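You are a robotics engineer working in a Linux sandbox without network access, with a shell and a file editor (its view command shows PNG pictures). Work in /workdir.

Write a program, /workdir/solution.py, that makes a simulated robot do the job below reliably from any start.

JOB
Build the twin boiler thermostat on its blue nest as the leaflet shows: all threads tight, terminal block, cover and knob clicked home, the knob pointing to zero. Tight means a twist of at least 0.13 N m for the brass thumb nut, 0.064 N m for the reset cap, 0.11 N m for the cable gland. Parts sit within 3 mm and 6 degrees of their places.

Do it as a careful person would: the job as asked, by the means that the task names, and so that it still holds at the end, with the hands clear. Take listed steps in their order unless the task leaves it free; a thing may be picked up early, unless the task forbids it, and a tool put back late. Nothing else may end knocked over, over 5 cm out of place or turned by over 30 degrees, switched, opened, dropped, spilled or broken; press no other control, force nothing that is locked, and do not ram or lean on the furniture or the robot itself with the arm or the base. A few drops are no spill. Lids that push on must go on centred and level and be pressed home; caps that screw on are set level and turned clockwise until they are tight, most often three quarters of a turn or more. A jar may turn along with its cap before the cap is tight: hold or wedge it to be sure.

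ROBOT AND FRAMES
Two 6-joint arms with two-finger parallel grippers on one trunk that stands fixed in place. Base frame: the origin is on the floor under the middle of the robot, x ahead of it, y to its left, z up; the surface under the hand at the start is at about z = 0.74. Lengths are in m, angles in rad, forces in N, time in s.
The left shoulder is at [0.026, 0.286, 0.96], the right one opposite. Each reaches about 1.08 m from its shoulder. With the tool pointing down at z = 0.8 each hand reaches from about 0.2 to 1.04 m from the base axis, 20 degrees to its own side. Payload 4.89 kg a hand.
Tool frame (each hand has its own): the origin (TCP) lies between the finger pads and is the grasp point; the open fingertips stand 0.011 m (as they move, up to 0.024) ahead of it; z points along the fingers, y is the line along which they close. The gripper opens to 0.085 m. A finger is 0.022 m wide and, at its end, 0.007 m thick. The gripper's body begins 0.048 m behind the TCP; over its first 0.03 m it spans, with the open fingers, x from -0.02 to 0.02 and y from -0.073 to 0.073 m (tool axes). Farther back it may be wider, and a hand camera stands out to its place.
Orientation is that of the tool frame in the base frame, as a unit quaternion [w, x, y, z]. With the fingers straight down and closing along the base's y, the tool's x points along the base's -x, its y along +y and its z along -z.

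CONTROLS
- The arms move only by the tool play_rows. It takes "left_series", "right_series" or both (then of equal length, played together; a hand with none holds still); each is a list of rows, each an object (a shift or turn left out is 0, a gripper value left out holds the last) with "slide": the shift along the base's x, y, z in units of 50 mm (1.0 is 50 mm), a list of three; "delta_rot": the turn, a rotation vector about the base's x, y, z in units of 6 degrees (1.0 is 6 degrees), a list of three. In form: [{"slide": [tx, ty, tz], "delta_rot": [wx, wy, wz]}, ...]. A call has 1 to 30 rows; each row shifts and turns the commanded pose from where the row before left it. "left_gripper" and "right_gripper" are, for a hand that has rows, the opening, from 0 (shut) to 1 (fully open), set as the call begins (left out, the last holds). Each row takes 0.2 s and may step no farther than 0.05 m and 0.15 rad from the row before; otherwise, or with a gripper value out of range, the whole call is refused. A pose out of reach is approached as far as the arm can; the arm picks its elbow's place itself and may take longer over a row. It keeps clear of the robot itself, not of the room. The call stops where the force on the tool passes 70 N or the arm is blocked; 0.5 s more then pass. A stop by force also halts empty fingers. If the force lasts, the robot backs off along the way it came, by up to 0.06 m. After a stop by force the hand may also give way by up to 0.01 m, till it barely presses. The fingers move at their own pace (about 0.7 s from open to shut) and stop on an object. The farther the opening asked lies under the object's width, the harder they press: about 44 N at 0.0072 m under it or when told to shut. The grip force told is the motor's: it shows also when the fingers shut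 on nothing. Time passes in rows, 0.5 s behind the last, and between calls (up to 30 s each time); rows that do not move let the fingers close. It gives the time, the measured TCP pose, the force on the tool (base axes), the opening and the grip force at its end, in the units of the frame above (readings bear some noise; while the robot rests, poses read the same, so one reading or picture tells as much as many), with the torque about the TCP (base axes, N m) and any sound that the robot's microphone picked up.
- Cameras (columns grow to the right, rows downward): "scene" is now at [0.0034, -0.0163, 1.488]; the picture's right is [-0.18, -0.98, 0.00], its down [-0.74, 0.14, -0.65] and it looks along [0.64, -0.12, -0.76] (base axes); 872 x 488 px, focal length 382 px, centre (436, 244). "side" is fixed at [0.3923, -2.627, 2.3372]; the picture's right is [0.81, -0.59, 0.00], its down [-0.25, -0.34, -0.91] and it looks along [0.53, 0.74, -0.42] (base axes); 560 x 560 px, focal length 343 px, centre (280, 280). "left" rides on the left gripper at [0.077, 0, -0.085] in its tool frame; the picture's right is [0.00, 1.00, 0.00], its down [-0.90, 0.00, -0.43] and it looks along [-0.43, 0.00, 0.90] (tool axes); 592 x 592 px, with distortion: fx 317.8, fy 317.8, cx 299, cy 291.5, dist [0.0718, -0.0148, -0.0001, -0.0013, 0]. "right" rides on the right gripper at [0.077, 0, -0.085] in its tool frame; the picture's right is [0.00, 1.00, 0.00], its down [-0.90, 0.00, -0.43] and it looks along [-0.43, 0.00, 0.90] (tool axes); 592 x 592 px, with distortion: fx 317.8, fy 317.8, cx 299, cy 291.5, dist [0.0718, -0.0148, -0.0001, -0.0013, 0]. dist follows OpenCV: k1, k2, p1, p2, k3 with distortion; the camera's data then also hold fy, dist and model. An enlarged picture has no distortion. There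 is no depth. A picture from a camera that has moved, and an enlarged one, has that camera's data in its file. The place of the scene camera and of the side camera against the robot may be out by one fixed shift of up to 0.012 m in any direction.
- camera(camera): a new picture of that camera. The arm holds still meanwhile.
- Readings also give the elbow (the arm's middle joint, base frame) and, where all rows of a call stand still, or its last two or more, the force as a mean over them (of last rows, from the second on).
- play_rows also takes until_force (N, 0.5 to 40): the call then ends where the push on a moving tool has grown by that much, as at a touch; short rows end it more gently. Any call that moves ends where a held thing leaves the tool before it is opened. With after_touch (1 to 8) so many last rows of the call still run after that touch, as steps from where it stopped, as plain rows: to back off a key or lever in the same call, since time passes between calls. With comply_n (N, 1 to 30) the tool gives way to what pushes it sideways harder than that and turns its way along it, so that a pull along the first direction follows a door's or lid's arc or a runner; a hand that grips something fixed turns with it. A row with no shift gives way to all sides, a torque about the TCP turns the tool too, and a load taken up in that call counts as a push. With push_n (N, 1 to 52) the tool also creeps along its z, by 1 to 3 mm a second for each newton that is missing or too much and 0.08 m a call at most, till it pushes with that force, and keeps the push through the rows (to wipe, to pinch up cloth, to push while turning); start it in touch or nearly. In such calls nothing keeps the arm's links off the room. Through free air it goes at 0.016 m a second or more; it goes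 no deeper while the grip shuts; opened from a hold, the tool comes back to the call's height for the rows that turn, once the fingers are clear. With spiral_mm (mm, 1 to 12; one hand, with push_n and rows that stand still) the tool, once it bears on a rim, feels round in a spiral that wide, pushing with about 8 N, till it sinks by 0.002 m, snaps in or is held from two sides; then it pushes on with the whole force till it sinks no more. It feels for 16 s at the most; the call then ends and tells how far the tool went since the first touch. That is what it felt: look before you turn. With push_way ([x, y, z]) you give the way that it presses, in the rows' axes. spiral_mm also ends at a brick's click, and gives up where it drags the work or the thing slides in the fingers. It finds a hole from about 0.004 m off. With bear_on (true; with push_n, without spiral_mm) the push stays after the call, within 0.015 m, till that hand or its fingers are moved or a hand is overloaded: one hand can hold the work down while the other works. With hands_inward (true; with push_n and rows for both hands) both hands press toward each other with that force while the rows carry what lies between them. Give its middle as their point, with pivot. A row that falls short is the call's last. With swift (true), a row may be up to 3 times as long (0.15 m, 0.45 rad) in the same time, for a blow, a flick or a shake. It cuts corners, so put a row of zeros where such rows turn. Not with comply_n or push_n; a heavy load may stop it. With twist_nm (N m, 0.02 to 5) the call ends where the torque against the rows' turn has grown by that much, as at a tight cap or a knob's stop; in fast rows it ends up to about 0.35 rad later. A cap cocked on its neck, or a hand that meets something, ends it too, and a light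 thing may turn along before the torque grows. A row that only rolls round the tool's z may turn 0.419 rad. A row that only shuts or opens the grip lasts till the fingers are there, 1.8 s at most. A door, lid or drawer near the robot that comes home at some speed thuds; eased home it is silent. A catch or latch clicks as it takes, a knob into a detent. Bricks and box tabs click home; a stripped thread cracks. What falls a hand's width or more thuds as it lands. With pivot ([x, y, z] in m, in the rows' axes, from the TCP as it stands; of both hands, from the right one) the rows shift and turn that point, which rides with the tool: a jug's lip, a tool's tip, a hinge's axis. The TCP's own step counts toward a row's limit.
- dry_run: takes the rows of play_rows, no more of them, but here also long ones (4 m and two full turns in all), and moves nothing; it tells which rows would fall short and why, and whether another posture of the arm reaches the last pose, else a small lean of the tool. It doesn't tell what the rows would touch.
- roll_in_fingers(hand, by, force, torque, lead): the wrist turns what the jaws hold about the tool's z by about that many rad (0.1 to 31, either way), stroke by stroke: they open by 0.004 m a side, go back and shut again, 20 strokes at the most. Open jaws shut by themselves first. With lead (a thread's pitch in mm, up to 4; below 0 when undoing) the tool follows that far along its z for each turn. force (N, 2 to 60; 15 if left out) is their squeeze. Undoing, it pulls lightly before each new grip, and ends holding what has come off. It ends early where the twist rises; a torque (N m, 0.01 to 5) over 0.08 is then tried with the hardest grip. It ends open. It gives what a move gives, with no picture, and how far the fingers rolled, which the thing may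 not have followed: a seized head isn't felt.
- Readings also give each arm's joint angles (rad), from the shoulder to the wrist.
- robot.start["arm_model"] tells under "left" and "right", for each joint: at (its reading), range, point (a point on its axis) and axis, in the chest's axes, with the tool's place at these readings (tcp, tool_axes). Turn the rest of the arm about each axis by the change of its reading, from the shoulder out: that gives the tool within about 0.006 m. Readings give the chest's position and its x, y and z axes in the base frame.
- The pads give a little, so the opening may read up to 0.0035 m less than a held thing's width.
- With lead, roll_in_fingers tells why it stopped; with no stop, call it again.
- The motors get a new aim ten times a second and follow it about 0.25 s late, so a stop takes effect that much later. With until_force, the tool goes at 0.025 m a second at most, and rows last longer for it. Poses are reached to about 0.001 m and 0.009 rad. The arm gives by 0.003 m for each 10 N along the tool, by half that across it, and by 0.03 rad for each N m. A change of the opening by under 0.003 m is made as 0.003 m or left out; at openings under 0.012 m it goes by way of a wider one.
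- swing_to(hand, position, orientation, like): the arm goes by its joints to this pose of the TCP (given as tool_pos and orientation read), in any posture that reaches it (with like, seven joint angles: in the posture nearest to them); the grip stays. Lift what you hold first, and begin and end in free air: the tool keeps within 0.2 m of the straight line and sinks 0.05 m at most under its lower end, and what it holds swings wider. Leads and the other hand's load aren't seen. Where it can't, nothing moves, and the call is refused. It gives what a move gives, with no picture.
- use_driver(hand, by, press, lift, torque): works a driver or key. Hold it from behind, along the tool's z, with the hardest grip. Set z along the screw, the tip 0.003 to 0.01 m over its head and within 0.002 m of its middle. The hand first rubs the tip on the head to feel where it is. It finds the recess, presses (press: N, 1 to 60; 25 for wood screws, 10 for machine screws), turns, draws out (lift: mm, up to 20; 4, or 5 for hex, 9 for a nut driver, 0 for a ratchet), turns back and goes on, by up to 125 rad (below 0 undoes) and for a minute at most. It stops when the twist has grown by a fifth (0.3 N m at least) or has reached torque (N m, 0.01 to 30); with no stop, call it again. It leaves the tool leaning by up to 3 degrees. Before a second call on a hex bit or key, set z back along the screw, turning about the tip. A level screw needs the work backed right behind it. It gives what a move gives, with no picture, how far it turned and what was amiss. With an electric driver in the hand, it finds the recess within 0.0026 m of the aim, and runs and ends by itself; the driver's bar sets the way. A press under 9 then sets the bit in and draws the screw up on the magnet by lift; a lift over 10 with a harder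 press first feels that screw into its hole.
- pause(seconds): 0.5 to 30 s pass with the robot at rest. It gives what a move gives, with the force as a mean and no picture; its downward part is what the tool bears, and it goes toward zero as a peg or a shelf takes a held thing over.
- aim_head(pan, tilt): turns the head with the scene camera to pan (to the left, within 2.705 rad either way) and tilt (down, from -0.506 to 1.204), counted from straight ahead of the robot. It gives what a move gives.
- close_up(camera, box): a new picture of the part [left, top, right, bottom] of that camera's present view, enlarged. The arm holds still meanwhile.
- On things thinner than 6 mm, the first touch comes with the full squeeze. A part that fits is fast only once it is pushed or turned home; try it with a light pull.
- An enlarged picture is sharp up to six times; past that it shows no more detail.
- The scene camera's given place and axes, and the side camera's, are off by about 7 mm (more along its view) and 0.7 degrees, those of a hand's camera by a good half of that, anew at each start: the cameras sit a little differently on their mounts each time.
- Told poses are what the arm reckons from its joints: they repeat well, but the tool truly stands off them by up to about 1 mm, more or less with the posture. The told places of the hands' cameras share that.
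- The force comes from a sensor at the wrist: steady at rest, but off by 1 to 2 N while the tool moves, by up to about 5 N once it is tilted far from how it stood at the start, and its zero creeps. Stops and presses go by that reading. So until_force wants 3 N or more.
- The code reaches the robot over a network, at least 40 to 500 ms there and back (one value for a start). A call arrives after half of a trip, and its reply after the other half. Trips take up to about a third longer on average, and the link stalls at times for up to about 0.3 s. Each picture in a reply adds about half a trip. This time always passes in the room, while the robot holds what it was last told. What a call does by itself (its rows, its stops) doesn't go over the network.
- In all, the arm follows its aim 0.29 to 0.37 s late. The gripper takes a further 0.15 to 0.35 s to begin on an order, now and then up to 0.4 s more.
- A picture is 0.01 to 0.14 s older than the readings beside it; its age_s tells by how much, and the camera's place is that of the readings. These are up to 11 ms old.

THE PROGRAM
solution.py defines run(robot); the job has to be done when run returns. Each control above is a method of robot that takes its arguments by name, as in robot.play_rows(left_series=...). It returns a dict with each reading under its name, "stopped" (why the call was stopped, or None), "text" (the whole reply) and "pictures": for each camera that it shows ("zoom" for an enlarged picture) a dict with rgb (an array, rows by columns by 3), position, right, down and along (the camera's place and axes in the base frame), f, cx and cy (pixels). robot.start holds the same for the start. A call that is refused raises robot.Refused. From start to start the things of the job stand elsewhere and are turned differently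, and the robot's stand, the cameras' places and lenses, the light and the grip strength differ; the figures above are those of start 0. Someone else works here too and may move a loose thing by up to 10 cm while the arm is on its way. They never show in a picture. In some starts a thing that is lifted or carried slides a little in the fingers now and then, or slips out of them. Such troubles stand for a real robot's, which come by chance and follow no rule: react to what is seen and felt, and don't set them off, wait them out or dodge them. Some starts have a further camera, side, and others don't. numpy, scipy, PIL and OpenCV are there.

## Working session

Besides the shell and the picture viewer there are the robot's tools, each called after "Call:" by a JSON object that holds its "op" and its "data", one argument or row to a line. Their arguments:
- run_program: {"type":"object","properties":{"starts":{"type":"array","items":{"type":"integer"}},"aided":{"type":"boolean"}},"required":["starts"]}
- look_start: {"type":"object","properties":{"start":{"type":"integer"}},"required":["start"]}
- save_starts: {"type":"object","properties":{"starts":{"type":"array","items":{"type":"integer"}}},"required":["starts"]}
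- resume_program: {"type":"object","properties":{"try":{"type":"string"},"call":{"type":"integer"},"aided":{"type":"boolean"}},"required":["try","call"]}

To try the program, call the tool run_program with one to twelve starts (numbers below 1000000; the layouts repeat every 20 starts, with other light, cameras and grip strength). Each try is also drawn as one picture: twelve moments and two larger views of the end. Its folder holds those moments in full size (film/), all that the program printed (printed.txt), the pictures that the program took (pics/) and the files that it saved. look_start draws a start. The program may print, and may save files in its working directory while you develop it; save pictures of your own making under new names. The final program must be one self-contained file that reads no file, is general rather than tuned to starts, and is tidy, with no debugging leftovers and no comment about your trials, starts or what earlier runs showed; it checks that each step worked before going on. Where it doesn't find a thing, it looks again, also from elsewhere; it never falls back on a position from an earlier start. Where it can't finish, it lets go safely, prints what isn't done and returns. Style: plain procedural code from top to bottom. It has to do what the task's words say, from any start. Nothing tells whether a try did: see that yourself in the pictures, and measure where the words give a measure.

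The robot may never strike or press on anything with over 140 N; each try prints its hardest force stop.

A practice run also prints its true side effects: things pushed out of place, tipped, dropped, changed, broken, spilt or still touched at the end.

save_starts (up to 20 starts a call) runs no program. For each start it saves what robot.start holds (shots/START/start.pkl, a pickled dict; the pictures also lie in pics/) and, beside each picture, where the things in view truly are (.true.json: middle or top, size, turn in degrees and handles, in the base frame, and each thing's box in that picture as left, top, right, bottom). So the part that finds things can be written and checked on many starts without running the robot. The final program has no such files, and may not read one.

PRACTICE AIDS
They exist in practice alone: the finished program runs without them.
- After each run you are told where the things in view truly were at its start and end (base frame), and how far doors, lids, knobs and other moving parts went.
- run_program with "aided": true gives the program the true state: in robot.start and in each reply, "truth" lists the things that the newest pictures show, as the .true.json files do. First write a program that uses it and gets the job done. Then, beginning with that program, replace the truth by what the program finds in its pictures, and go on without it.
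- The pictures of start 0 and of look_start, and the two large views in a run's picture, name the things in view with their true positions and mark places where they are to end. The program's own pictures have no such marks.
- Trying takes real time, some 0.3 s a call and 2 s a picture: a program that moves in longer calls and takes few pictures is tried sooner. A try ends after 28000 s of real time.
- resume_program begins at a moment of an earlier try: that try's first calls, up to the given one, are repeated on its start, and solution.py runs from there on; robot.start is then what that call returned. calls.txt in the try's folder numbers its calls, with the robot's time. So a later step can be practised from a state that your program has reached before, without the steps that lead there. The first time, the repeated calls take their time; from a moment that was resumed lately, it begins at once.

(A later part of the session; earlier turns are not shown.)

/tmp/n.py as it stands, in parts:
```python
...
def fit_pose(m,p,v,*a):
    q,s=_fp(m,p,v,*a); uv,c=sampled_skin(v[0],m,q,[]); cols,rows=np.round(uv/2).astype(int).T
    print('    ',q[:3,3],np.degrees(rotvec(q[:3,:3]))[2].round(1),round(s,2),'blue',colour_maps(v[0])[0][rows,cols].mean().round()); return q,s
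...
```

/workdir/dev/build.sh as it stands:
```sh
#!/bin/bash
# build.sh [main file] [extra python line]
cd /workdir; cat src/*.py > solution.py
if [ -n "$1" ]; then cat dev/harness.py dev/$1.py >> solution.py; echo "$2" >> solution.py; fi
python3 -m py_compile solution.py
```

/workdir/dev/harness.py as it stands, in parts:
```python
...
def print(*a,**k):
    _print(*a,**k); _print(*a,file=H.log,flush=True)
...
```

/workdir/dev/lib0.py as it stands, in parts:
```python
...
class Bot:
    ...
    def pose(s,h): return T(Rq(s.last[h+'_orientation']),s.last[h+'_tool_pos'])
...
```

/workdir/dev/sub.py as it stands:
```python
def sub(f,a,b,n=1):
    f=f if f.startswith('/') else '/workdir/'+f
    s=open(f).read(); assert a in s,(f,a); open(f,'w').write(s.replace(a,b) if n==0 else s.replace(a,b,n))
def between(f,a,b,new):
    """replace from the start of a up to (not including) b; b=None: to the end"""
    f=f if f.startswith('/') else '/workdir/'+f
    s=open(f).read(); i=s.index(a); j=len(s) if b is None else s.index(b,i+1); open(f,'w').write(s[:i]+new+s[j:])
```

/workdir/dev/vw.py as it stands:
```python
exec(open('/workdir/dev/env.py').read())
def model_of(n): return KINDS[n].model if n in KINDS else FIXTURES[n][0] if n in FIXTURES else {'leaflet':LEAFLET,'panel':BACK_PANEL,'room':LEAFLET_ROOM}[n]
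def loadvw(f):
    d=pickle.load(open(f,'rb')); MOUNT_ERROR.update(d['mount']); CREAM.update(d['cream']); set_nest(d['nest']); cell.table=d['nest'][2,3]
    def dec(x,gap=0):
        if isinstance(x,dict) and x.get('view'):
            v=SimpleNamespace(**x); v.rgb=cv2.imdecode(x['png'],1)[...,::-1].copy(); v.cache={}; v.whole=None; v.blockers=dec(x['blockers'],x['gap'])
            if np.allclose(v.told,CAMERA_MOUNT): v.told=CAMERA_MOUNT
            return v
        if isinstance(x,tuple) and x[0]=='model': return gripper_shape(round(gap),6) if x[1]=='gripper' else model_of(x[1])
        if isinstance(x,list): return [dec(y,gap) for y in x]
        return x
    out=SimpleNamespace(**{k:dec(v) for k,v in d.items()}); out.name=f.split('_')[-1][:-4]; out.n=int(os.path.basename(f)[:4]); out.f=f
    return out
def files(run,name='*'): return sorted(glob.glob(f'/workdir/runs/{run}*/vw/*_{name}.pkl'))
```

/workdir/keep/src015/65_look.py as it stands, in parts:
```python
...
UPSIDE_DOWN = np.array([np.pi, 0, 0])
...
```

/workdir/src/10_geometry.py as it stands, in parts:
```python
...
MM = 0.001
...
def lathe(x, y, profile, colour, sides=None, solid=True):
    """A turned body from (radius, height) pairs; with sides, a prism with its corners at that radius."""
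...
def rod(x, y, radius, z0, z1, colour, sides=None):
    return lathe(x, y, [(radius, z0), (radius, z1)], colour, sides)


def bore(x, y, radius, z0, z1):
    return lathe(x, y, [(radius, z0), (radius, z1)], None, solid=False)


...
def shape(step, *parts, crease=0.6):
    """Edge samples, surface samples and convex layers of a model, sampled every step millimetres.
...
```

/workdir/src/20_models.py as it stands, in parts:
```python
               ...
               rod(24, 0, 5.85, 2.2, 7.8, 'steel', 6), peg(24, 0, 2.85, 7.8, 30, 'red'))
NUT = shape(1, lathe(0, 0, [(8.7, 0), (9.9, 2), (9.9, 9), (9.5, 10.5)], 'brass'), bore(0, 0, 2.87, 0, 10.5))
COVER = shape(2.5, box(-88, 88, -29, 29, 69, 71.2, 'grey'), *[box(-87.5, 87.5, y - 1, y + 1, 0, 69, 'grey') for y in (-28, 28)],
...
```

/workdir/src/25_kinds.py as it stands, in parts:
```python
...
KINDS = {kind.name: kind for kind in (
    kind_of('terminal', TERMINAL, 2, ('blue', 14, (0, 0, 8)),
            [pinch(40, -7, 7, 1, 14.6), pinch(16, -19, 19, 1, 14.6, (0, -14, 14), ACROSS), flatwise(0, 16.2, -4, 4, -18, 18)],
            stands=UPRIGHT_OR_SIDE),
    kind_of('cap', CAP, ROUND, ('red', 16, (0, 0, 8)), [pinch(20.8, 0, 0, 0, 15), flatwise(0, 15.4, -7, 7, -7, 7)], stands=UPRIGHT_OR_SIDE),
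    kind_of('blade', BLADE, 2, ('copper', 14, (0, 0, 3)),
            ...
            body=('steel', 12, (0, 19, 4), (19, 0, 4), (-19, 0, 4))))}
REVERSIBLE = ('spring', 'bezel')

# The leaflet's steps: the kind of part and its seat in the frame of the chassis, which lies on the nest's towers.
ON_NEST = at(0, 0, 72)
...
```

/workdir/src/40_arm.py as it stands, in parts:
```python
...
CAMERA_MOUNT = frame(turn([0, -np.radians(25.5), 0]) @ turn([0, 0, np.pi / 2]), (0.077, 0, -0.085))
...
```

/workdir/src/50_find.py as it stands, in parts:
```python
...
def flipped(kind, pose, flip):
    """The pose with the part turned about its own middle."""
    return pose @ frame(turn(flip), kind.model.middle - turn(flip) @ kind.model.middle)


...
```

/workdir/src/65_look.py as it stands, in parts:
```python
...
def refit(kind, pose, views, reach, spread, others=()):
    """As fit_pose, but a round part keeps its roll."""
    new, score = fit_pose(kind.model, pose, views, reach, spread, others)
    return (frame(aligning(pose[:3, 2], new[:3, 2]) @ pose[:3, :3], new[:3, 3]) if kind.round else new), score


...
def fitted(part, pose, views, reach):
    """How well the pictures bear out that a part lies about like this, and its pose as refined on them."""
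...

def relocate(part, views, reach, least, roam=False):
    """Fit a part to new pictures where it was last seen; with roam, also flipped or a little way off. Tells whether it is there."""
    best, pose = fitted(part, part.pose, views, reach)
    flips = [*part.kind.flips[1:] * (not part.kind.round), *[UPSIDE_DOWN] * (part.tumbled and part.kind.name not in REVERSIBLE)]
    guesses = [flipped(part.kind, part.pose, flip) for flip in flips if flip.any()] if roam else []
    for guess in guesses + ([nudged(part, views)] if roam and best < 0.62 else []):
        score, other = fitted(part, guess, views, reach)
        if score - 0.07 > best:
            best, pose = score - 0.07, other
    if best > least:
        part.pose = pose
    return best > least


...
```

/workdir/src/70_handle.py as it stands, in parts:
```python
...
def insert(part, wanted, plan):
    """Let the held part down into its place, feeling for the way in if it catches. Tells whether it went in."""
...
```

```bash
cd /workdir; cat src/70_handle.py src/80_job.py; grep -n "def flipped" -A8 src/*.py; grep -n "UPSIDE_DOWN" src/*.py
```

```text
# ---------------------------------------------------------------- taking a part


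def part_picture(hand, kind, pose, margin=6 * MM):
    return picture_of(hand, apply(pose, kind.model.corners), margin)


def picture_in_hand(part):
    """A picture of the held part, as taken in the frame of the tool."""
    view = part_picture(part.hand, part.kind, tool(part.hand) @ part.in_hand)
    return SimpleNamespace(**{**vars(view), 'told': CAMERA_MOUNT, 'blockers': [(view.blockers[0][0], np.eye(4))]})


def traced(part, view, others):
    """The held part's model with the edges that face this camera, and with those that the picture shows on it as well."""
    model, local = part.kind.model, inverse(eye_pose(view)) @ part.in_hand
    eye, tensor = inverse(local)[:3, 3], gradients(view.rgb, 1.5)
    own, skin = facing_edges(model, eye), model.skin[dot(model.normals, eye - model.skin) > 0]
    own = own[unblocked(view, model, part.in_hand, model.points[own], [])]
    samples = apply(local, skin[unblocked(view, model, part.in_hand, skin, others)])
    if min(len(samples), len(own)) < 20:
        return model
    strength = np.sqrt(tensor[..., 2])
    rows, columns = np.nonzero(strength > 10)
    slope = np.arctan2(tensor[rows, columns, 1], tensor[rows, columns, 0]) / 2
    uv, normals = np.column_stack([columns, rows]), np.column_stack([np.cos(slope), np.sin(slope)])
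    beside = [strength[tuple(np.clip(np.round(uv + side * normals), 0, len(strength) - 1).astype(int).T[::-1])] for side in (-1, 1)]
    distance, nearest = cKDTree(pixels(view, samples)).query(uv)
    depth = samples[nearest, 2:]
    points, lengths = apply(inverse(local), np.column_stack([(uv - view.centre) / view.f, np.ones(len(uv))]) * depth), depth[:, 0] / view.f
    keep = np.flatnonzero((strength[rows, columns] >= np.maximum(*beside)) & (distance * lengths < 0.9 * model.step)
                          & (np.abs(apply(part.in_hand, points)[:, 1]) < (part.width / 2 - 1) * MM))
    stride = len(keep) // 600 + 1
    keep = keep[::stride]
    points = np.concatenate([model.points[own], points[keep]])
    return SimpleNamespace(**{
        **vars(model), 'points': points, 'faces': np.tile(unit(eye - points)[:, None], (1, 2, 1)), 'sharp': np.ones(len(points), bool),
        'tangents': np.concatenate([model.tangents[own], np.cross(UP, normals[keep] @ np.eye(2, 3)) @ local[:3, :3]]),
        'weights': np.concatenate([model.weights[own], stride * lengths[keep] / model.step]), 'radii': 0 * model.radii, 'templates': {}})


def holding(part):
    return -4 < finger_gap(part.hand) - part.width < 1.5


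def slid_poses(part, view, pads, sideways):
    """The held part's pose as it was, and those that the picture suggests if it has sunk along the z of pads or swung about its y."""
    arm = np.linalg.norm(apply(part.in_hand, part.kind.model.corners) - pads[:3, 3], axis=1).max()
    pitches, chosen = 8 * np.sinh(np.arange(-14, 15) / 8) * np.clip(MM / arm, 0.012, 0.04), [part.in_hand]
    poses = [pads @ frame(turn([0, pitch, 0]), (side * MM, 0, fall * MM)) @ inverse(pads) @ part.in_hand
             for pitch in pitches for fall in range(-4, 9) for side in range(-sideways, sideways + 1)]
    for pose in ranked(part.trace, poses, [view], 0.7 * MM)[:60]:
        if len(chosen) < 4 and all(apart(part.kind, pose, other) > 1.2 * MM for other in chosen):
            chosen.append(pose)
    return chosen


def look_in_hand(part):
    """Measure where the held part now sits between the fingers. Tells whether it was found there."""
    if not holding(part):
        return False
    view, fits = picture_in_hand(part), []
    pads = frame(aligning(UP, -(view.tool[2, :3] + part.traced_at[2, :3]) * [1, 0, 1]), (0, 0, (fingertip(part.width) - 3) * MM))
    sideways = min(round(3 * angle(view.tool[2, :3], part.traced_at[2, :3])), 2)
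    spread = [(0.15 + 0.3 * sideways) * MM, 0.4 * MM, MM, 0.01, 0.03, 0.01]
    for pose in slid_poses(part, view, pads, sideways):
        motion, score = fit_group([(part.trace, pose)], pads, [view], (1.4 if fits else 0.7) * MM, spread)
        change = inverse(pads) @ motion @ pose @ inverse(part.in_hand) @ pads
        unlikely = np.abs(change[:3, 3]) @ [14, 4, 4] + 0.25 * abs(change[0, 2])
        fits.append(((0.92 if fits else 1) * score - unlikely, score, motion @ pose))
    _, score, pose = max(fits, key=lambda fit: fit[0])
    if score > 0.28 and apart(part.kind, pose, part.in_hand) > 0.6 * MM:
        part.in_hand = pose
        part.trace, part.traced_at = traced(part, view, []), view.tool
    return score > 0.28


def feel_to(hand, goal, force=6.0, step=0.005):
    """Go straight to goal unless something is met. Tells whether nothing was."""
    return move(hand, goal, step, until_force=force)


def withdraw(hand, way, distance, first=0.0):
    """Back a hand away, slowly at first unless a longer first step is given."""
    start = tool(hand)
    steps = np.concatenate([[0.003, 0.008, 0.017], np.arange(0.03, distance, 0.02), [distance]])
    return play(hand, [shifted(start, way * k) for k in steps[(steps >= first) & (steps <= distance)]])


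def least_score(part):
    """How well a picture has to bear out a part that is to be gripped: the more often it was found again, the less."""
    return max(0.45 - 0.1 * part.misses, 0.25)


def close_in(part, plan, grip, views):
    """Bring the open fingers around a part, with a last look on the way, and close them. Tells whether they hold it."""
    hand, back, before = plan.hand, -plan.take[:3, 2], part.pose
    if not move(hand, shifted(before @ grip, back * 0.05), 0.025) or not feel_to(hand, shifted(before @ grip, back * 0.015)):
        return False
    last = part_picture(hand, part.kind, part.pose)
    if in_sight(part, last) and not all(relocate(part, some, 1.4 * MM, 0.73 * least_score(part)) for some in ([last], [*views, last])):
        return False
    if not feel_to(hand, part.pose @ grip, step=0.004):
        return False
    set_gap(hand, 0)
    return holding(part)


def take(part, plan):
    """Look at a part, grip it as planned and lift it. Tells whether it is in the hand."""
    kind, hand, gap, back = part.kind, plan.hand, plan.gap, -plan.take[:3, 2]
    grip, planned, part.hand, part.width = inverse(part.pose) @ plan.take, part.pose, hand, plan.width
    entry = clear_pose(hand, plan.take, back, gap, 0.06)
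    if entry is None or not travel(hand, entry, gap):
        part.shunned.append((hand, plan.take))
        return False
    views = [part_picture(hand, kind, part.pose, 10 * MM)]
    if (in_sight(part, views[0]) or not part.misses) and not relocate(part, views, 3 * MM, least_score(part), roam=True):
        part.shunned += [(hand, plan.take)] * (part.misses > 1)
        lose(part)
        return False
    if apart(kind, planned, part.pose) > 3 * MM:
        return False
    if not close_in(part, plan, grip, views):
        set_gap(hand, gap)
        withdraw(hand, back, max((entry - tool(hand))[:3, 3] @ back, 0.02))
        part.shunned.append((hand, plan.take))
        lose(part)
        return False
    cell.held, part.in_hand = part, inverse(tool(hand)) @ part.pose
    part.shunned, part.misses, part.stuck, part.touched = [], 0, 0, cell.reading['t']
    view = picture_in_hand(part)
    others = [(model, inverse(view.tool) @ pose) for model, pose in obstacles()]
    part.in_hand, _ = refit(kind, part.in_hand, [view], 2.5 * MM, [0.0005, 0.002, 0.0002, 0.01, 0.01, 0.05], others)
    part.trace = traced(part, view, others)
    part.traced_at, part.gripped = view.tool, part.in_hand
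    return withdraw(hand, plan.way, 0.07 if plan.way[2] > 0.99 else 0.12)


def push_clear(part):
    """Push a part along the bench, out of a place where it can't be gripped."""
    plan = plan_push(part, obstacles(part))
    if plan and travel(plan.hand, plan.entry, 0):
        if feel_to(plan.hand, plan.start):
            feel_to(plan.hand, shifted(plan.start, plan.shift), 10)
            part.pose, part.pushed = shifted(part.pose, plan.shift), plan.shift
        withdraw(plan.hand, -plan.start[:3, 2], np.linalg.norm((plan.entry - plan.start)[:3, 3]))


# ---------------------------------------------------------------- making a part fast

ROLL_LIMIT = 2.85


def wrist_roll(hand):
    return posture(hand, tool(hand)[None])[0][0, 5]


def wrist_twist(hand):
    """The torque against a clockwise turn about the tool's z."""
    return -tool(hand)[:3, 2] @ cell.reading[hand + '_wrist_torque']


def spin(hand, by, rest=0, **options):
    """Roll the tool about its z, then let it rest for so many rows. Gives the turns that it made."""
    start, before, count = tool(hand), wrist_roll(hand), int(abs(by) / 0.41) + 1
    play(hand, [start @ at(yaw=by * min(k + 1, count) / count) for k in range(count + rest)], **options)
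    return (wrist_roll(hand) - before) / (2 * np.pi)


def regrip(part, roll, place):
    """Open the fingers, roll them round the part and grip it again with the tool at place. Gives the twist while open."""
    hand = part.hand
    set_gap(hand, part.width + 5.5)
    spin(hand, roll - wrist_roll(hand))
    idle = wrist_twist(hand)
    play(hand, [frame(tool(hand)[:3, :3], place)] * 3, part.width - 8)
    return idle


def tighten(part, place, least):
    """Turn the part on in small steps until the twist is well over least, unless it turns freely. Gives the highest twist."""
    idle, highest = regrip(part, min(wrist_roll(part.hand), 1.0), place), 0.0
    for step in range(26):
        spin(part.hand, 0.06, rest=2)
        highest = max(highest, wrist_twist(part.hand) - idle)
        if highest > least + 0.045 or step > 7 and highest < 0.05:
            break
    return highest


def screw_down(part):
    """Turn the held part down its thread, stroke by stroke, and tighten it. If that fails, take it off again and say so."""
    hand, (turns, pitch, least) = part.hand, THREADS[part.kind.name]
    start, turned = tool(hand)[:3, 3], 0.0
    for _ in range(2 * turns + 2):
        turned += spin(hand, ROLL_LIMIT - wrist_roll(hand), twist_nm=0.09)
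        place = start - min(turned, turns) * pitch * MM * UP
        if cell.reading['stopped'] or turned > turns:
            highest = tighten(part, place - 1.5 * MM * UP * (part.kind.name == 'nut'), least)
            if highest > 0.6 * least and turned > 0.6 * turns:
                highest = highest if highest > 1.1 * least else tighten(part, place - 2.5 * MM * UP, least)
                cell.doubts += [f'a {part.kind.name} took a twist of only {highest:.3f} N m'] * int(highest < least)
                return True
            if highest > least:
                break
        regrip(part, -ROLL_LIMIT, place)
        if not holding(part):
            return False
    order('roll_in_fingers', hand=hand, by=-min(2 * np.pi * (turned + 1), 31), force=40, lead=-pitch)
    set_gap(hand, 0)
    return False


def clicked():
    return any('snap' in sound or 'click' in sound for sound in cell.sounds)


def press_on(part, place):
    """Press on top of a part that is not held, with the fingers shut."""
    hand, top = part.hand, part.pose[2, 3] + (71.2 * MM if part.kind.name == 'cover' else part.kind.model.high[2])
    touch = frame(tool(hand)[:3, :3], (*place[:2], top + fingertip(0) * MM))
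    if travel(hand, shifted(touch, 0.03 * UP), 0) and not feel_to(hand, shifted(touch, -0.004 * UP), step=0.004):
        play(hand, [tool(hand)] * 12, push_n=50)
    withdraw(hand, UP, 0.07, 0.03)


# ---------------------------------------------------------------- putting a part down


def base_picture(hand, part, wanted):
    """A picture of what lies around the place where a part is wanted."""
    reach = 0.8 * min(part.kind.model.radius + 0.04, 0.1)
    corners = reach * np.array(list(product((-1, 1), (-1, 1), (0,)))) @ cell.nest[:3, :3].T
    return picture_of(hand, apply(wanted, part.kind.model.middle) + corners, 0.01)


def lookout(part, wanted, things):
    """A pose above the place where the held part is wanted from which the camera sees past the part."""
    points = points_near(things, wanted[:3, 3], part.kind.model.radius + 0.03)[::20]
    for side in (0, 0.05, -0.05, 0.09, -0.09, 0.13, -0.13, 0):
        pose = clear_pose(part.hand, wanted @ inverse(part.in_hand) @ frame(pos=(0, side, 0)), UP, part.width)
        if pose is not None:
            back = inverse(pose @ part.in_hand)
            if not len(points) or hidden(part.kind.model, apply(back, points), apply(back @ pose, CAMERA_MOUNT[:3, 3])).mean() < 0.3:
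                break
    return pose


def hover_height(model, pose, things):
    """How far above this pose a part is still 5 mm from the things that it goes onto."""
    points = points_near(things, apply(pose, model.middle), model.radius + 0.1)
    for height in np.arange(0.1, 0.008, -0.001):
        if clearance(model, apply(inverse(shifted(pose, height * UP)), points), 6 * MM).min(initial=1) < 5 * MM:
            return height + MM
    return 0.008


def sits_askew(part, plan):
    """Whether the held part has slid so far between the fingers that it is better gripped anew than put as planned."""
    goal, swung = plan.wanted @ inverse(part.in_hand), angle(part.in_hand[:3, 2], part.gripped[:3, 2])
    slide, points = apart(part.kind, part.in_hand, part.gripped), points_near(obstacles(), goal[:3, 3], 0.2)
    if not plan.target.base or slide < MM or part.slides > 2:
        return False
    if plan.target.seat and (part.kind.name in THREADS or part.kind.name in CLICKS):
        return slide > 1.5 * MM or swung > 0.04
    return swung > 0.11 or room_for_gripper(goal[None], part.width + 6, part.width + 3, points)[0] < 0.3


def bring(part, plan):
    """Carry the held part to just above its place and line it up. Gives the pose that it is to have there, or None."""
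    hand, wanted, things = part.hand, plan.wanted, base_things(plan.target.base)
    pose = lookout(part, wanted, things)
    if pose is None or not travel(hand, pose):
        return None
    views, height = [], hover_height(part.kind.model, wanted, things)
    for closer in (True, False):
        if not look_in_hand(part):
            return None
        if sits_askew(part, plan):
            part.slides += 1
            return None
        if things:
            views.append(base_picture(hand, part, wanted))
            motion, score = fit_group(things, frame(pos=plan.wanted[:3, 3]), views, 2.5 * MM, [0.002, 0.002, 0.0001, 0.0005, 0.0005, 0.01])
            wanted = motion @ plan.wanted
            if plan.target.seat and score < 0.2:
                return None
        goal = shifted(wanted @ inverse(part.in_hand), height * UP)
        if closer and not (travel(hand, shifted(goal, 0.015 * UP)) and feel_to(hand, goal)):
            return None
    return wanted if move(hand, goal) else None


def height_over(part, wanted):
    return (tool(part.hand)[2, 3] - (wanted @ inverse(part.in_hand))[2, 3]) / MM


def insert(part, wanted, plan):
    """Let the held part down into its place, feeling for the way in if it catches. Tells whether it went in."""
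    hand, name = part.hand, part.kind.name if plan.target.seat else None
    proud = THREADS[name][0] * THREADS[name][1] if name in THREADS else CLICKS.get(name, 0)
    caught, jammed = (1.7, 5) if name in THREADS else (1.3, 1.6) if name == 'bezel' else (2.2, 2.5)
    feel_to(hand, shifted(wanted @ inverse(part.in_hand), -(0.007 + plan.target.drop) * UP), 8 if plan.target.base else 4, 0.0035)
    if not plan.target.base or not holding(part):
        return holding(part) and height_over(part, wanted) < 6
    if height_over(part, wanted) > proud + caught or name and part.jams:
        play(hand, [tool(hand)] * 3, push_n=10, spiral_mm=4, push_way=[0, 0, -1])
    return holding(part) and (-4 - plan.target.drop / MM < height_over(part, wanted) < proud + jammed or name in CLICKS and clicked())


def let_go(part):
    """Open the fingers and draw them away from the part."""
    hand, pressing = part.hand, abs(cell.reading[part.hand + '_ft_force'][2]) > 6
    part.pose, cell.held = tool(hand) @ part.in_hand, None
    set_gap(hand, part.width + 6)
    withdraw(hand, -tool(hand)[:3, 2], 0.07, 0.03 if pressing else 0)


def stayed(part, wanted, exactly):
    """Look whether a part that was let go lies where it was wanted: exactly, or else thereabouts."""
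    for again in (False, True):
        part.pose = wanted
        views = pictures_around(apply(wanted, part.kind.model.middle), max(part.kind.model.radius, 0.05)) if again \
            else [part_picture(part.hand, part.kind, wanted, (10 if exactly else 20) * MM)]
        if relocate(part, views, 3 * MM, 0.33 if again and exactly else 0.45, roam=not exactly) \
                and not (exactly and apart(part.kind, part.pose, wanted) > (3 + again) * MM):
            return True
    return False


def put(part, plan):
    """Set the held part down as planned, make it fast if this is its seat, and look whether it stayed there."""
    hand, name = part.hand, part.kind.name if plan.target.seat else None
    for _ in range(2):
        wanted, cell.sounds = bring(part, plan), []
        if wanted is None:
            return False
        if insert(part, wanted, plan):
            break
        part.jams += plan.target.seat
        withdraw(hand, UP, 0.03 + max(part.kind.model.high[2], 0.01))
    else:
        return False
    if name in THREADS and not screw_down(part):
        part.jams += 1
        withdraw(hand, UP, 0.05)
        return False
    if name in CLICKS:
        play(hand, [tool(hand)] * 10, push_n=35)
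    let_go(part)
    if name in CLICKS and not clicked():
        press_on(part, apply(wanted, [-12 * MM * (name == 'cover'), 0, 0]))
    fast = name in THREADS or name in CLICKS and clicked()
    if not stayed(part, plan.target.fall @ shifted(wanted, -plan.target.drop * UP), plan.target.base is not None):
        if not fast:
            part.tumbled = True
            lose(part)
            return False
        cell.doubts.append(f'the {name} is fast, but was not seen in its place')
    if name in CLICKS and not fast:
        part.presses += 1
        if part.presses < 3:
            return False
        cell.doubts.append(f'the {name} was not heard to click')
    if plan.target.seat:
        part.pose, part.seated = plan.wanted, True
    return True


def set_aside(part):
    """Free the hand of a part that could not be put where it was wanted, or note that it has fallen."""
    hand = part.hand
    set_gap(hand, 0)
    plan = holding(part) and plan_for_held(part, obstacles())
    if plan:
        put(part, plan)
    if cell.held is None:
        return
    if finger_gap(hand) > 2:
        for spot in free_spots(obstacles()):
            goal = frame(tool(hand)[:3, :3], spot)
            above = clear_pose(hand, goal, UP, part.width)
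            if above is not None and travel(hand, above):
                feel_to(hand, goal, 5)
                break
    let_go(part)
    part.tumbled = True
    lose(part)


# ---------------------------------------------------------------- the job


def move_away(part, place):
    things = obstacles(part)
    return plan_move(part, ways_aside(part, place, things), things)


def next_move(parts, seat):
    """The part to move next, and how: first what lies on the nest, then one of these parts, else what hems them in."""
    for other in loose_parts():
        plan = not any(other is part for part in parts[:1]) and on_nest(other) and move_away(other, cell.nest[:3, 3])
        if plan:
            return other, plan
    for part in parts:
        plan = plan_move(part, ways_to_seat(part, seat, obstacles(part)), obstacles(part))
        if plan:
            return part, plan
    points = apply(parts[0].pose, parts[0].kind.model.cloud[::5])
    others = [other for other in loose_parts() if other is not parts[0]]
    gaps = [clearance(other.kind.model, apply(inverse(other.pose), points), 0.07).min() for other in others]
    for i in np.argsort(gaps)[:np.sum(np.array(gaps) < 0.07)]:
        plan = move_away(others[i], points.mean(axis=0))
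        if plan:
            return others[i], plan
    return None, None


def build_in(kind, seat):
    """Do one step of the leaflet. Tells whether a part of this kind now sits in that seat."""
    wanted, searches = [part for part in cell.parts if part.kind is kind and not part.seated], 0
    for _ in range(24):
        for part in cell.parts:
            if part.pose is None and part.last is not None:
                look_for(part)
        parts = sorted([part for part in wanted if part.pose is not None], key=lambda part: (base_of(part) is None, -part.touched))
        for part in parts if kind.name not in THREADS and kind.name not in CLICKS else ():
            if apart(kind, part.pose, seat) < 2 * MM:
                part.pose, part.seated = seat, True
                return True
        part, plan = next_move(parts, seat) if parts else (None, None)
        if plan is None:
            searches += 1
            if searches > 6:
                return False
            if parts:
                if parts[0].stuck:
                    push_clear(parts[0])
                parts[0].stuck = min(parts[0].stuck + 1, 2)
                lose(parts[0])
            look_for((parts or wanted)[0])
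        elif take(part, plan) and put(part, plan) and part.seated:
            return True
        if cell.held is not None:
            set_aside(cell.held)
    return False


def run(robot):
    cell.robot, cell.reading, done = robot, dict(robot.start), 0
    try:
        if not survey_bench():
            print('The nest was not found.')
        while cell.parts and done < len(STEPS) and build_in(KINDS[STEPS[done][0]], cell.nest @ ON_NEST @ STEPS[done][1]):
            done += 1
    except robot.Refused as refusal:
        print('The robot refused a call:', refusal)
        if cell.held is not None:
            set_aside(cell.held)
    travel(cell.working, park_pose(cell.working))
    if done < len(STEPS):
        print('Not done:', ', '.join(name for name, _ in STEPS[done:]))
    for doubt in cell.doubts:
        print('Not sure to be done:', doubt)
    if done == len(STEPS) and not cell.doubts:
        print('The thermostat is built.')
src/50_find.py:347:def flipped(kind, pose, flip):
src/50_find.py-348-    """The pose with the part turned about its own middle."""
src/50_find.py-349-    return pose @ frame(turn(flip), kind.model.middle - turn(flip) @ kind.model.middle)
src/50_find.py-350-
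src/50_find.py-351-
src/50_find.py-352-def polished(kind, fit, views, known, air):
src/50_find.py-353-    """The best of a fit, of its close neighbours and of the same turned end for end."""
src/50_find.py-354-    model, step, fits = kind.model, np.clip(kind.model.radius / 15, MM, 3 * MM), [fit]
src/50_find.py-355-    wobbles = [np.zeros(3), *(sign * 2.5 * step / model.radius * axis for axis in np.eye(3) for sign in (-1, 1))]
src/50_find.py:5:DIRECTIONS, UPSIDE_DOWN = 8, np.array([np.pi, 0, 0])
src/50_find.py:339:    pose = flipped(kind, pose, UPSIDE_DOWN * (kind.name in REVERSIBLE and pose[2, 2] < 0))
src/65_look.py:65:    flips = [*part.kind.flips[1:] * (not part.kind.round), *[UPSIDE_DOWN] * (part.tumbled and part.kind.name not in REVERSIBLE)]
```

```bash
cd /workdir; export OMP_NUM_THREADS=1 OPENBLAS_NUM_THREADS=1
python3 - <<'E'
import sys; sys.path.insert(0,'dev')
from sub import sub
sub('src/20_models.py',"""NUT = shape(1, lathe(0, 0, [(8.7, 0), (9.9, 2), (9.9, 9), (9.5, 10.5)], 'brass'), bore(0, 0, 2.87, 0, 10.5))""",
"""NUT = shape(1, rod(0, 0, 6.6, 0, 1.8, 'brass'), lathe(0, 0, [(9.6, 1.8), (9.9, 2.4), (9.9, 9.6), (9.5, 10.5)], 'brass'),
            bore(0, 0, 2.87, 0, 10.5))""")
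sub('src/25_kinds.py',"""REVERSIBLE = ('spring', 'bezel')
""","""REVERSIBLE = ('spring', 'bezel')
UNDERSIDES = {'nut': shape(1, rod(0, 0, 6.5, 0.3, 0.4, 'brass')), 'cap': shape(1, rod(0, 0, 6.9, 0.3, 0.4, 'red'))}
""")
sub('src/65_look.py',"""def relocate(part, views, reach, least, roam=False):""",'''def right_way_up(kind, pose, views):
    """The pose of a nut or cap that stands on end, turned over if need be: only its underside shows a ring."""
    if kind.name not in UNDERSIDES or abs(pose[2, 2]) < 0.7:
        return pose
    downward, upright = sorted([pose, flipped(kind, pose, UPSIDE_DOWN)], key=lambda way: way[2, 2])
    _, ring = fit_pose(UNDERSIDES[kind.name], downward, views, MM, [0.0003, 0.0003, 0.0001, 0.001, 0.001, 0.001])
    return downward if ring > 0.45 else upright


def relocate(part, views, reach, least, roam=False):''')
sub('src/65_look.py',"""*[UPSIDE_DOWN] * (part.tumbled and part.kind.name not in REVERSIBLE)]""","""*[UPSIDE_DOWN] * (part.tumbled and not either_way)]""")
sub('src/65_look.py',"""    best, pose = fitted(part, part.pose, views, reach)
""","""    (best, pose), either_way = fitted(part, part.pose, views, reach), part.kind.name in (*REVERSIBLE, *UNDERSIDES)
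""")
sub('src/65_look.py',"""    if best > least:
        part.pose = pose
""","""    if best > least:
        part.pose = right_way_up(part.kind, pose, views) if roam and part.tumbled else pose
""")
E
cat > /tmp/ring.py <<'E'
exec(open('/workdir/dev/vw.py').read())
def ring(kind,pose,views):
    downward, upright = sorted([pose, flipped(kind, pose, UPSIDE_DOWN)], key=lambda way: way[2, 2])
    return fit_pose(UNDERSIDES[kind.name], downward, views, MM, [0.0003, 0.0003, 0.0001, 0.001, 0.001, 0.001])[1]
for run in ('017','018'):
  for f in files(run,'lab'):
    d=loadvw(f)
    if d.kind not in UNDERSIDES: continue
    k=KINDS[d.kind]
    out=[]
    for v in d.views:
        p,s=refit(k,d.pose,[v],3*MM,[0.003,0.003,0.0001,0.002,0.002,0.08])
        out.append((round(s,2),round(ring(k,p,[v]),2)))
    print(run,d.kind,np.round(d.pose[2,2],2),out)
for name in ('nut','cap'):
  res=[]
  for f in files('016',name):
    d=loadvw(f)
    if not hasattr(d,'pose') or any(v.told is CAMERA_MOUNT for v in d.views): continue
    if d.pose[2,2]<0.9: continue
    k=KINDS[name]
    p,s=refit(k,d.pose,d.views,3*MM,[0.003,0.003,0.0001,0.002,0.002,0.08])
    res.append((round(s,2),round(ring(k,p,d.views),2),len(d.views),round(d.pose[2,3],3)))
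  print(name,len(res),'mean score',np.mean([r[0] for r in res])); print(sorted(res,key=lambda r:-r[1])[:12])
E
python3 /tmp/ring.py 2>&1 | tail -20
```

```text
017 cap -1.0 [(np.float64(0.83), np.float64(0.88)), (np.float64(0.83), np.float64(0.93)), (np.float64(0.84), np.float64(0.94)), (np.float64(0.84), np.float64(0.92)), (np.float64(0.86), np.float64(0.93)), (np.float64(0.84), np.float64(0.93)), (np.float64(0.85), np.float64(0.93))]
017 nut 1.0 [(np.float64(0.8), np.float64(0.01)), (np.float64(0.79), np.float64(0.0)), (np.float64(0.8), np.float64(0.0)), (np.float64(0.8), np.float64(0.01)), (np.float64(0.77), np.float64(0.0)), (np.float64(0.78), np.float64(0.0))]
018 nut 1.0 [(np.float64(0.76), np.float64(0.88)), (np.float64(0.79), np.float64(0.87)), (np.float64(0.75), np.float64(0.91)), (np.float64(0.74), np.float64(0.92)), (np.float64(0.67), np.float64(0.53)), (np.float64(0.75), np.float64(0.78)), (np.float64(0.71), np.float64(0.85))]
nut 71 mean score 0.7609859154929578
[(np.float64(0.76), np.float64(0.1), 1, np.float64(0.74)), (np.float64(0.74), np.float64(0.08), 1, np.float64(0.74)), (np.float64(0.69), np.float64(0.07), 1, np.float64(0.74)), (np.float64(0.73), np.float64(0.07), 1, np.float64(0.74)), (np.float64(0.7), np.float64(0.06), 1, np.float64(0.74)), (np.float64(0.78), np.float64(0.05), 2, np.float64(0.74)), (np.float64(0.77), np.float64(0.05), 2, np.float64(0.74)), (np.float64(0.72), np.float64(0.04), 1, np.float64(0.74)), (np.float64(0.83), np.float64(0.04), 1, np.float64(0.87)), (np.float64(0.76), np.float64(0.04), 2, np.float64(0.74)), (np.float64(0.83), np.float64(0.04), 1, np.float64(0.87)), (np.float64(0.67), np.float64(0.04), 1, np.float64(0.74))]
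cap 40 mean score 0.77425
[(np.float64(0.77), np.float64(0.08), 1, np.float64(0.74)), (np.float64(0.77), np.float64(0.06), 2, np.float64(0.74)), (np.float64(0.79), np.float64(0.04), 1, np.float64(0.74)), (np.float64(0.79), np.float64(0.04), 1, np.float64(0.74)), (np.float64(0.79), np.float64(0.04), 1, np.float64(0.887)), (np.float64(0.73), np.float64(0.04), 1, np.float64(0.74)), (np.float64(0.74), np.float64(0.03), 1, np.float64(0.74)), (np.float64(0.79), np.float64(0.03), 2, np.float64(0.74)), (np.float64(0.74), np.float64(0.03), 1, np.float64(0.887)), (np.float64(0.76), np.float64(0.03), 2, np.float64(0.74)), (np.float64(0.8), np.float64(0.02), 1, np.float64(0.74)), (np.float64(0.73), np.float64(0.02), 2, np.float64(0.74))]
```

```bash
cd /workdir; export OMP_NUM_THREADS=1 OPENBLAS_NUM_THREADS=1
sed -i 's/return downward if ring > 0.45 else upright/return downward if ring > 0.35 else upright/' src/65_look.py
cat dev/mockall.sh; (timeout 500 python3 dev/fallen.py 3 1 nut cap 2>&1 | tail -20) & 
timeout 550 dev/mockall.sh 0 0 0 2>&1 | tail -12; wait
```

```text
#!/bin/bash
# mockall.sh P seed layouts...
cd /workdir; export OMP_NUM_THREADS=1 OPENBLAS_NUM_THREADS=1; P=$1; S=$2; shift; shift
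printf '%s\n' "$@" | xargs -P2 -I{} sh -c "timeout 500 python3 dev/mock.py {} $P $S > /tmp/mk{}.txt 2>&1"
for L in "$@"; do echo "== $L: $(grep -c ' ok' /tmp/mk$L.txt) $(grep -v ' ok' /tmp/mk$L.txt | grep -v -e '^cal' -e bench_pic -e pictures_around| tr -s ' ' | tr '\n' ';' | cut -c1-600) || $(grep 'None ok' /tmp/mk$L.txt | awk '{print $4}' | tr '\n' ' ') $(grep ' ok' /tmp/mk$L.txt | tail -1)"; done
== 0: 29 The thermostat is built.;rss 170; || sensor sensor blade cover cover gland  [678 t1014 r64] knob right -> nest ok
nut [1. 0. 0.] t29S t55S t29S 19s
nut [ 0.  0. -1.] t17t29S t17t29S t17t29S 56s
nut [ 0.91  0.   -0.4 ] t55S bt29S t55S 34s
cap [1. 0. 0.] bbS bS bS 18s
cap [ 0.  0. -1.] bbS bbS bbS 28s
```

```bash
cd /workdir; dev/build.sh; wc solution.py; cp -r src keep/src019
```

```text
  2463  17521 133487 solution.py
```

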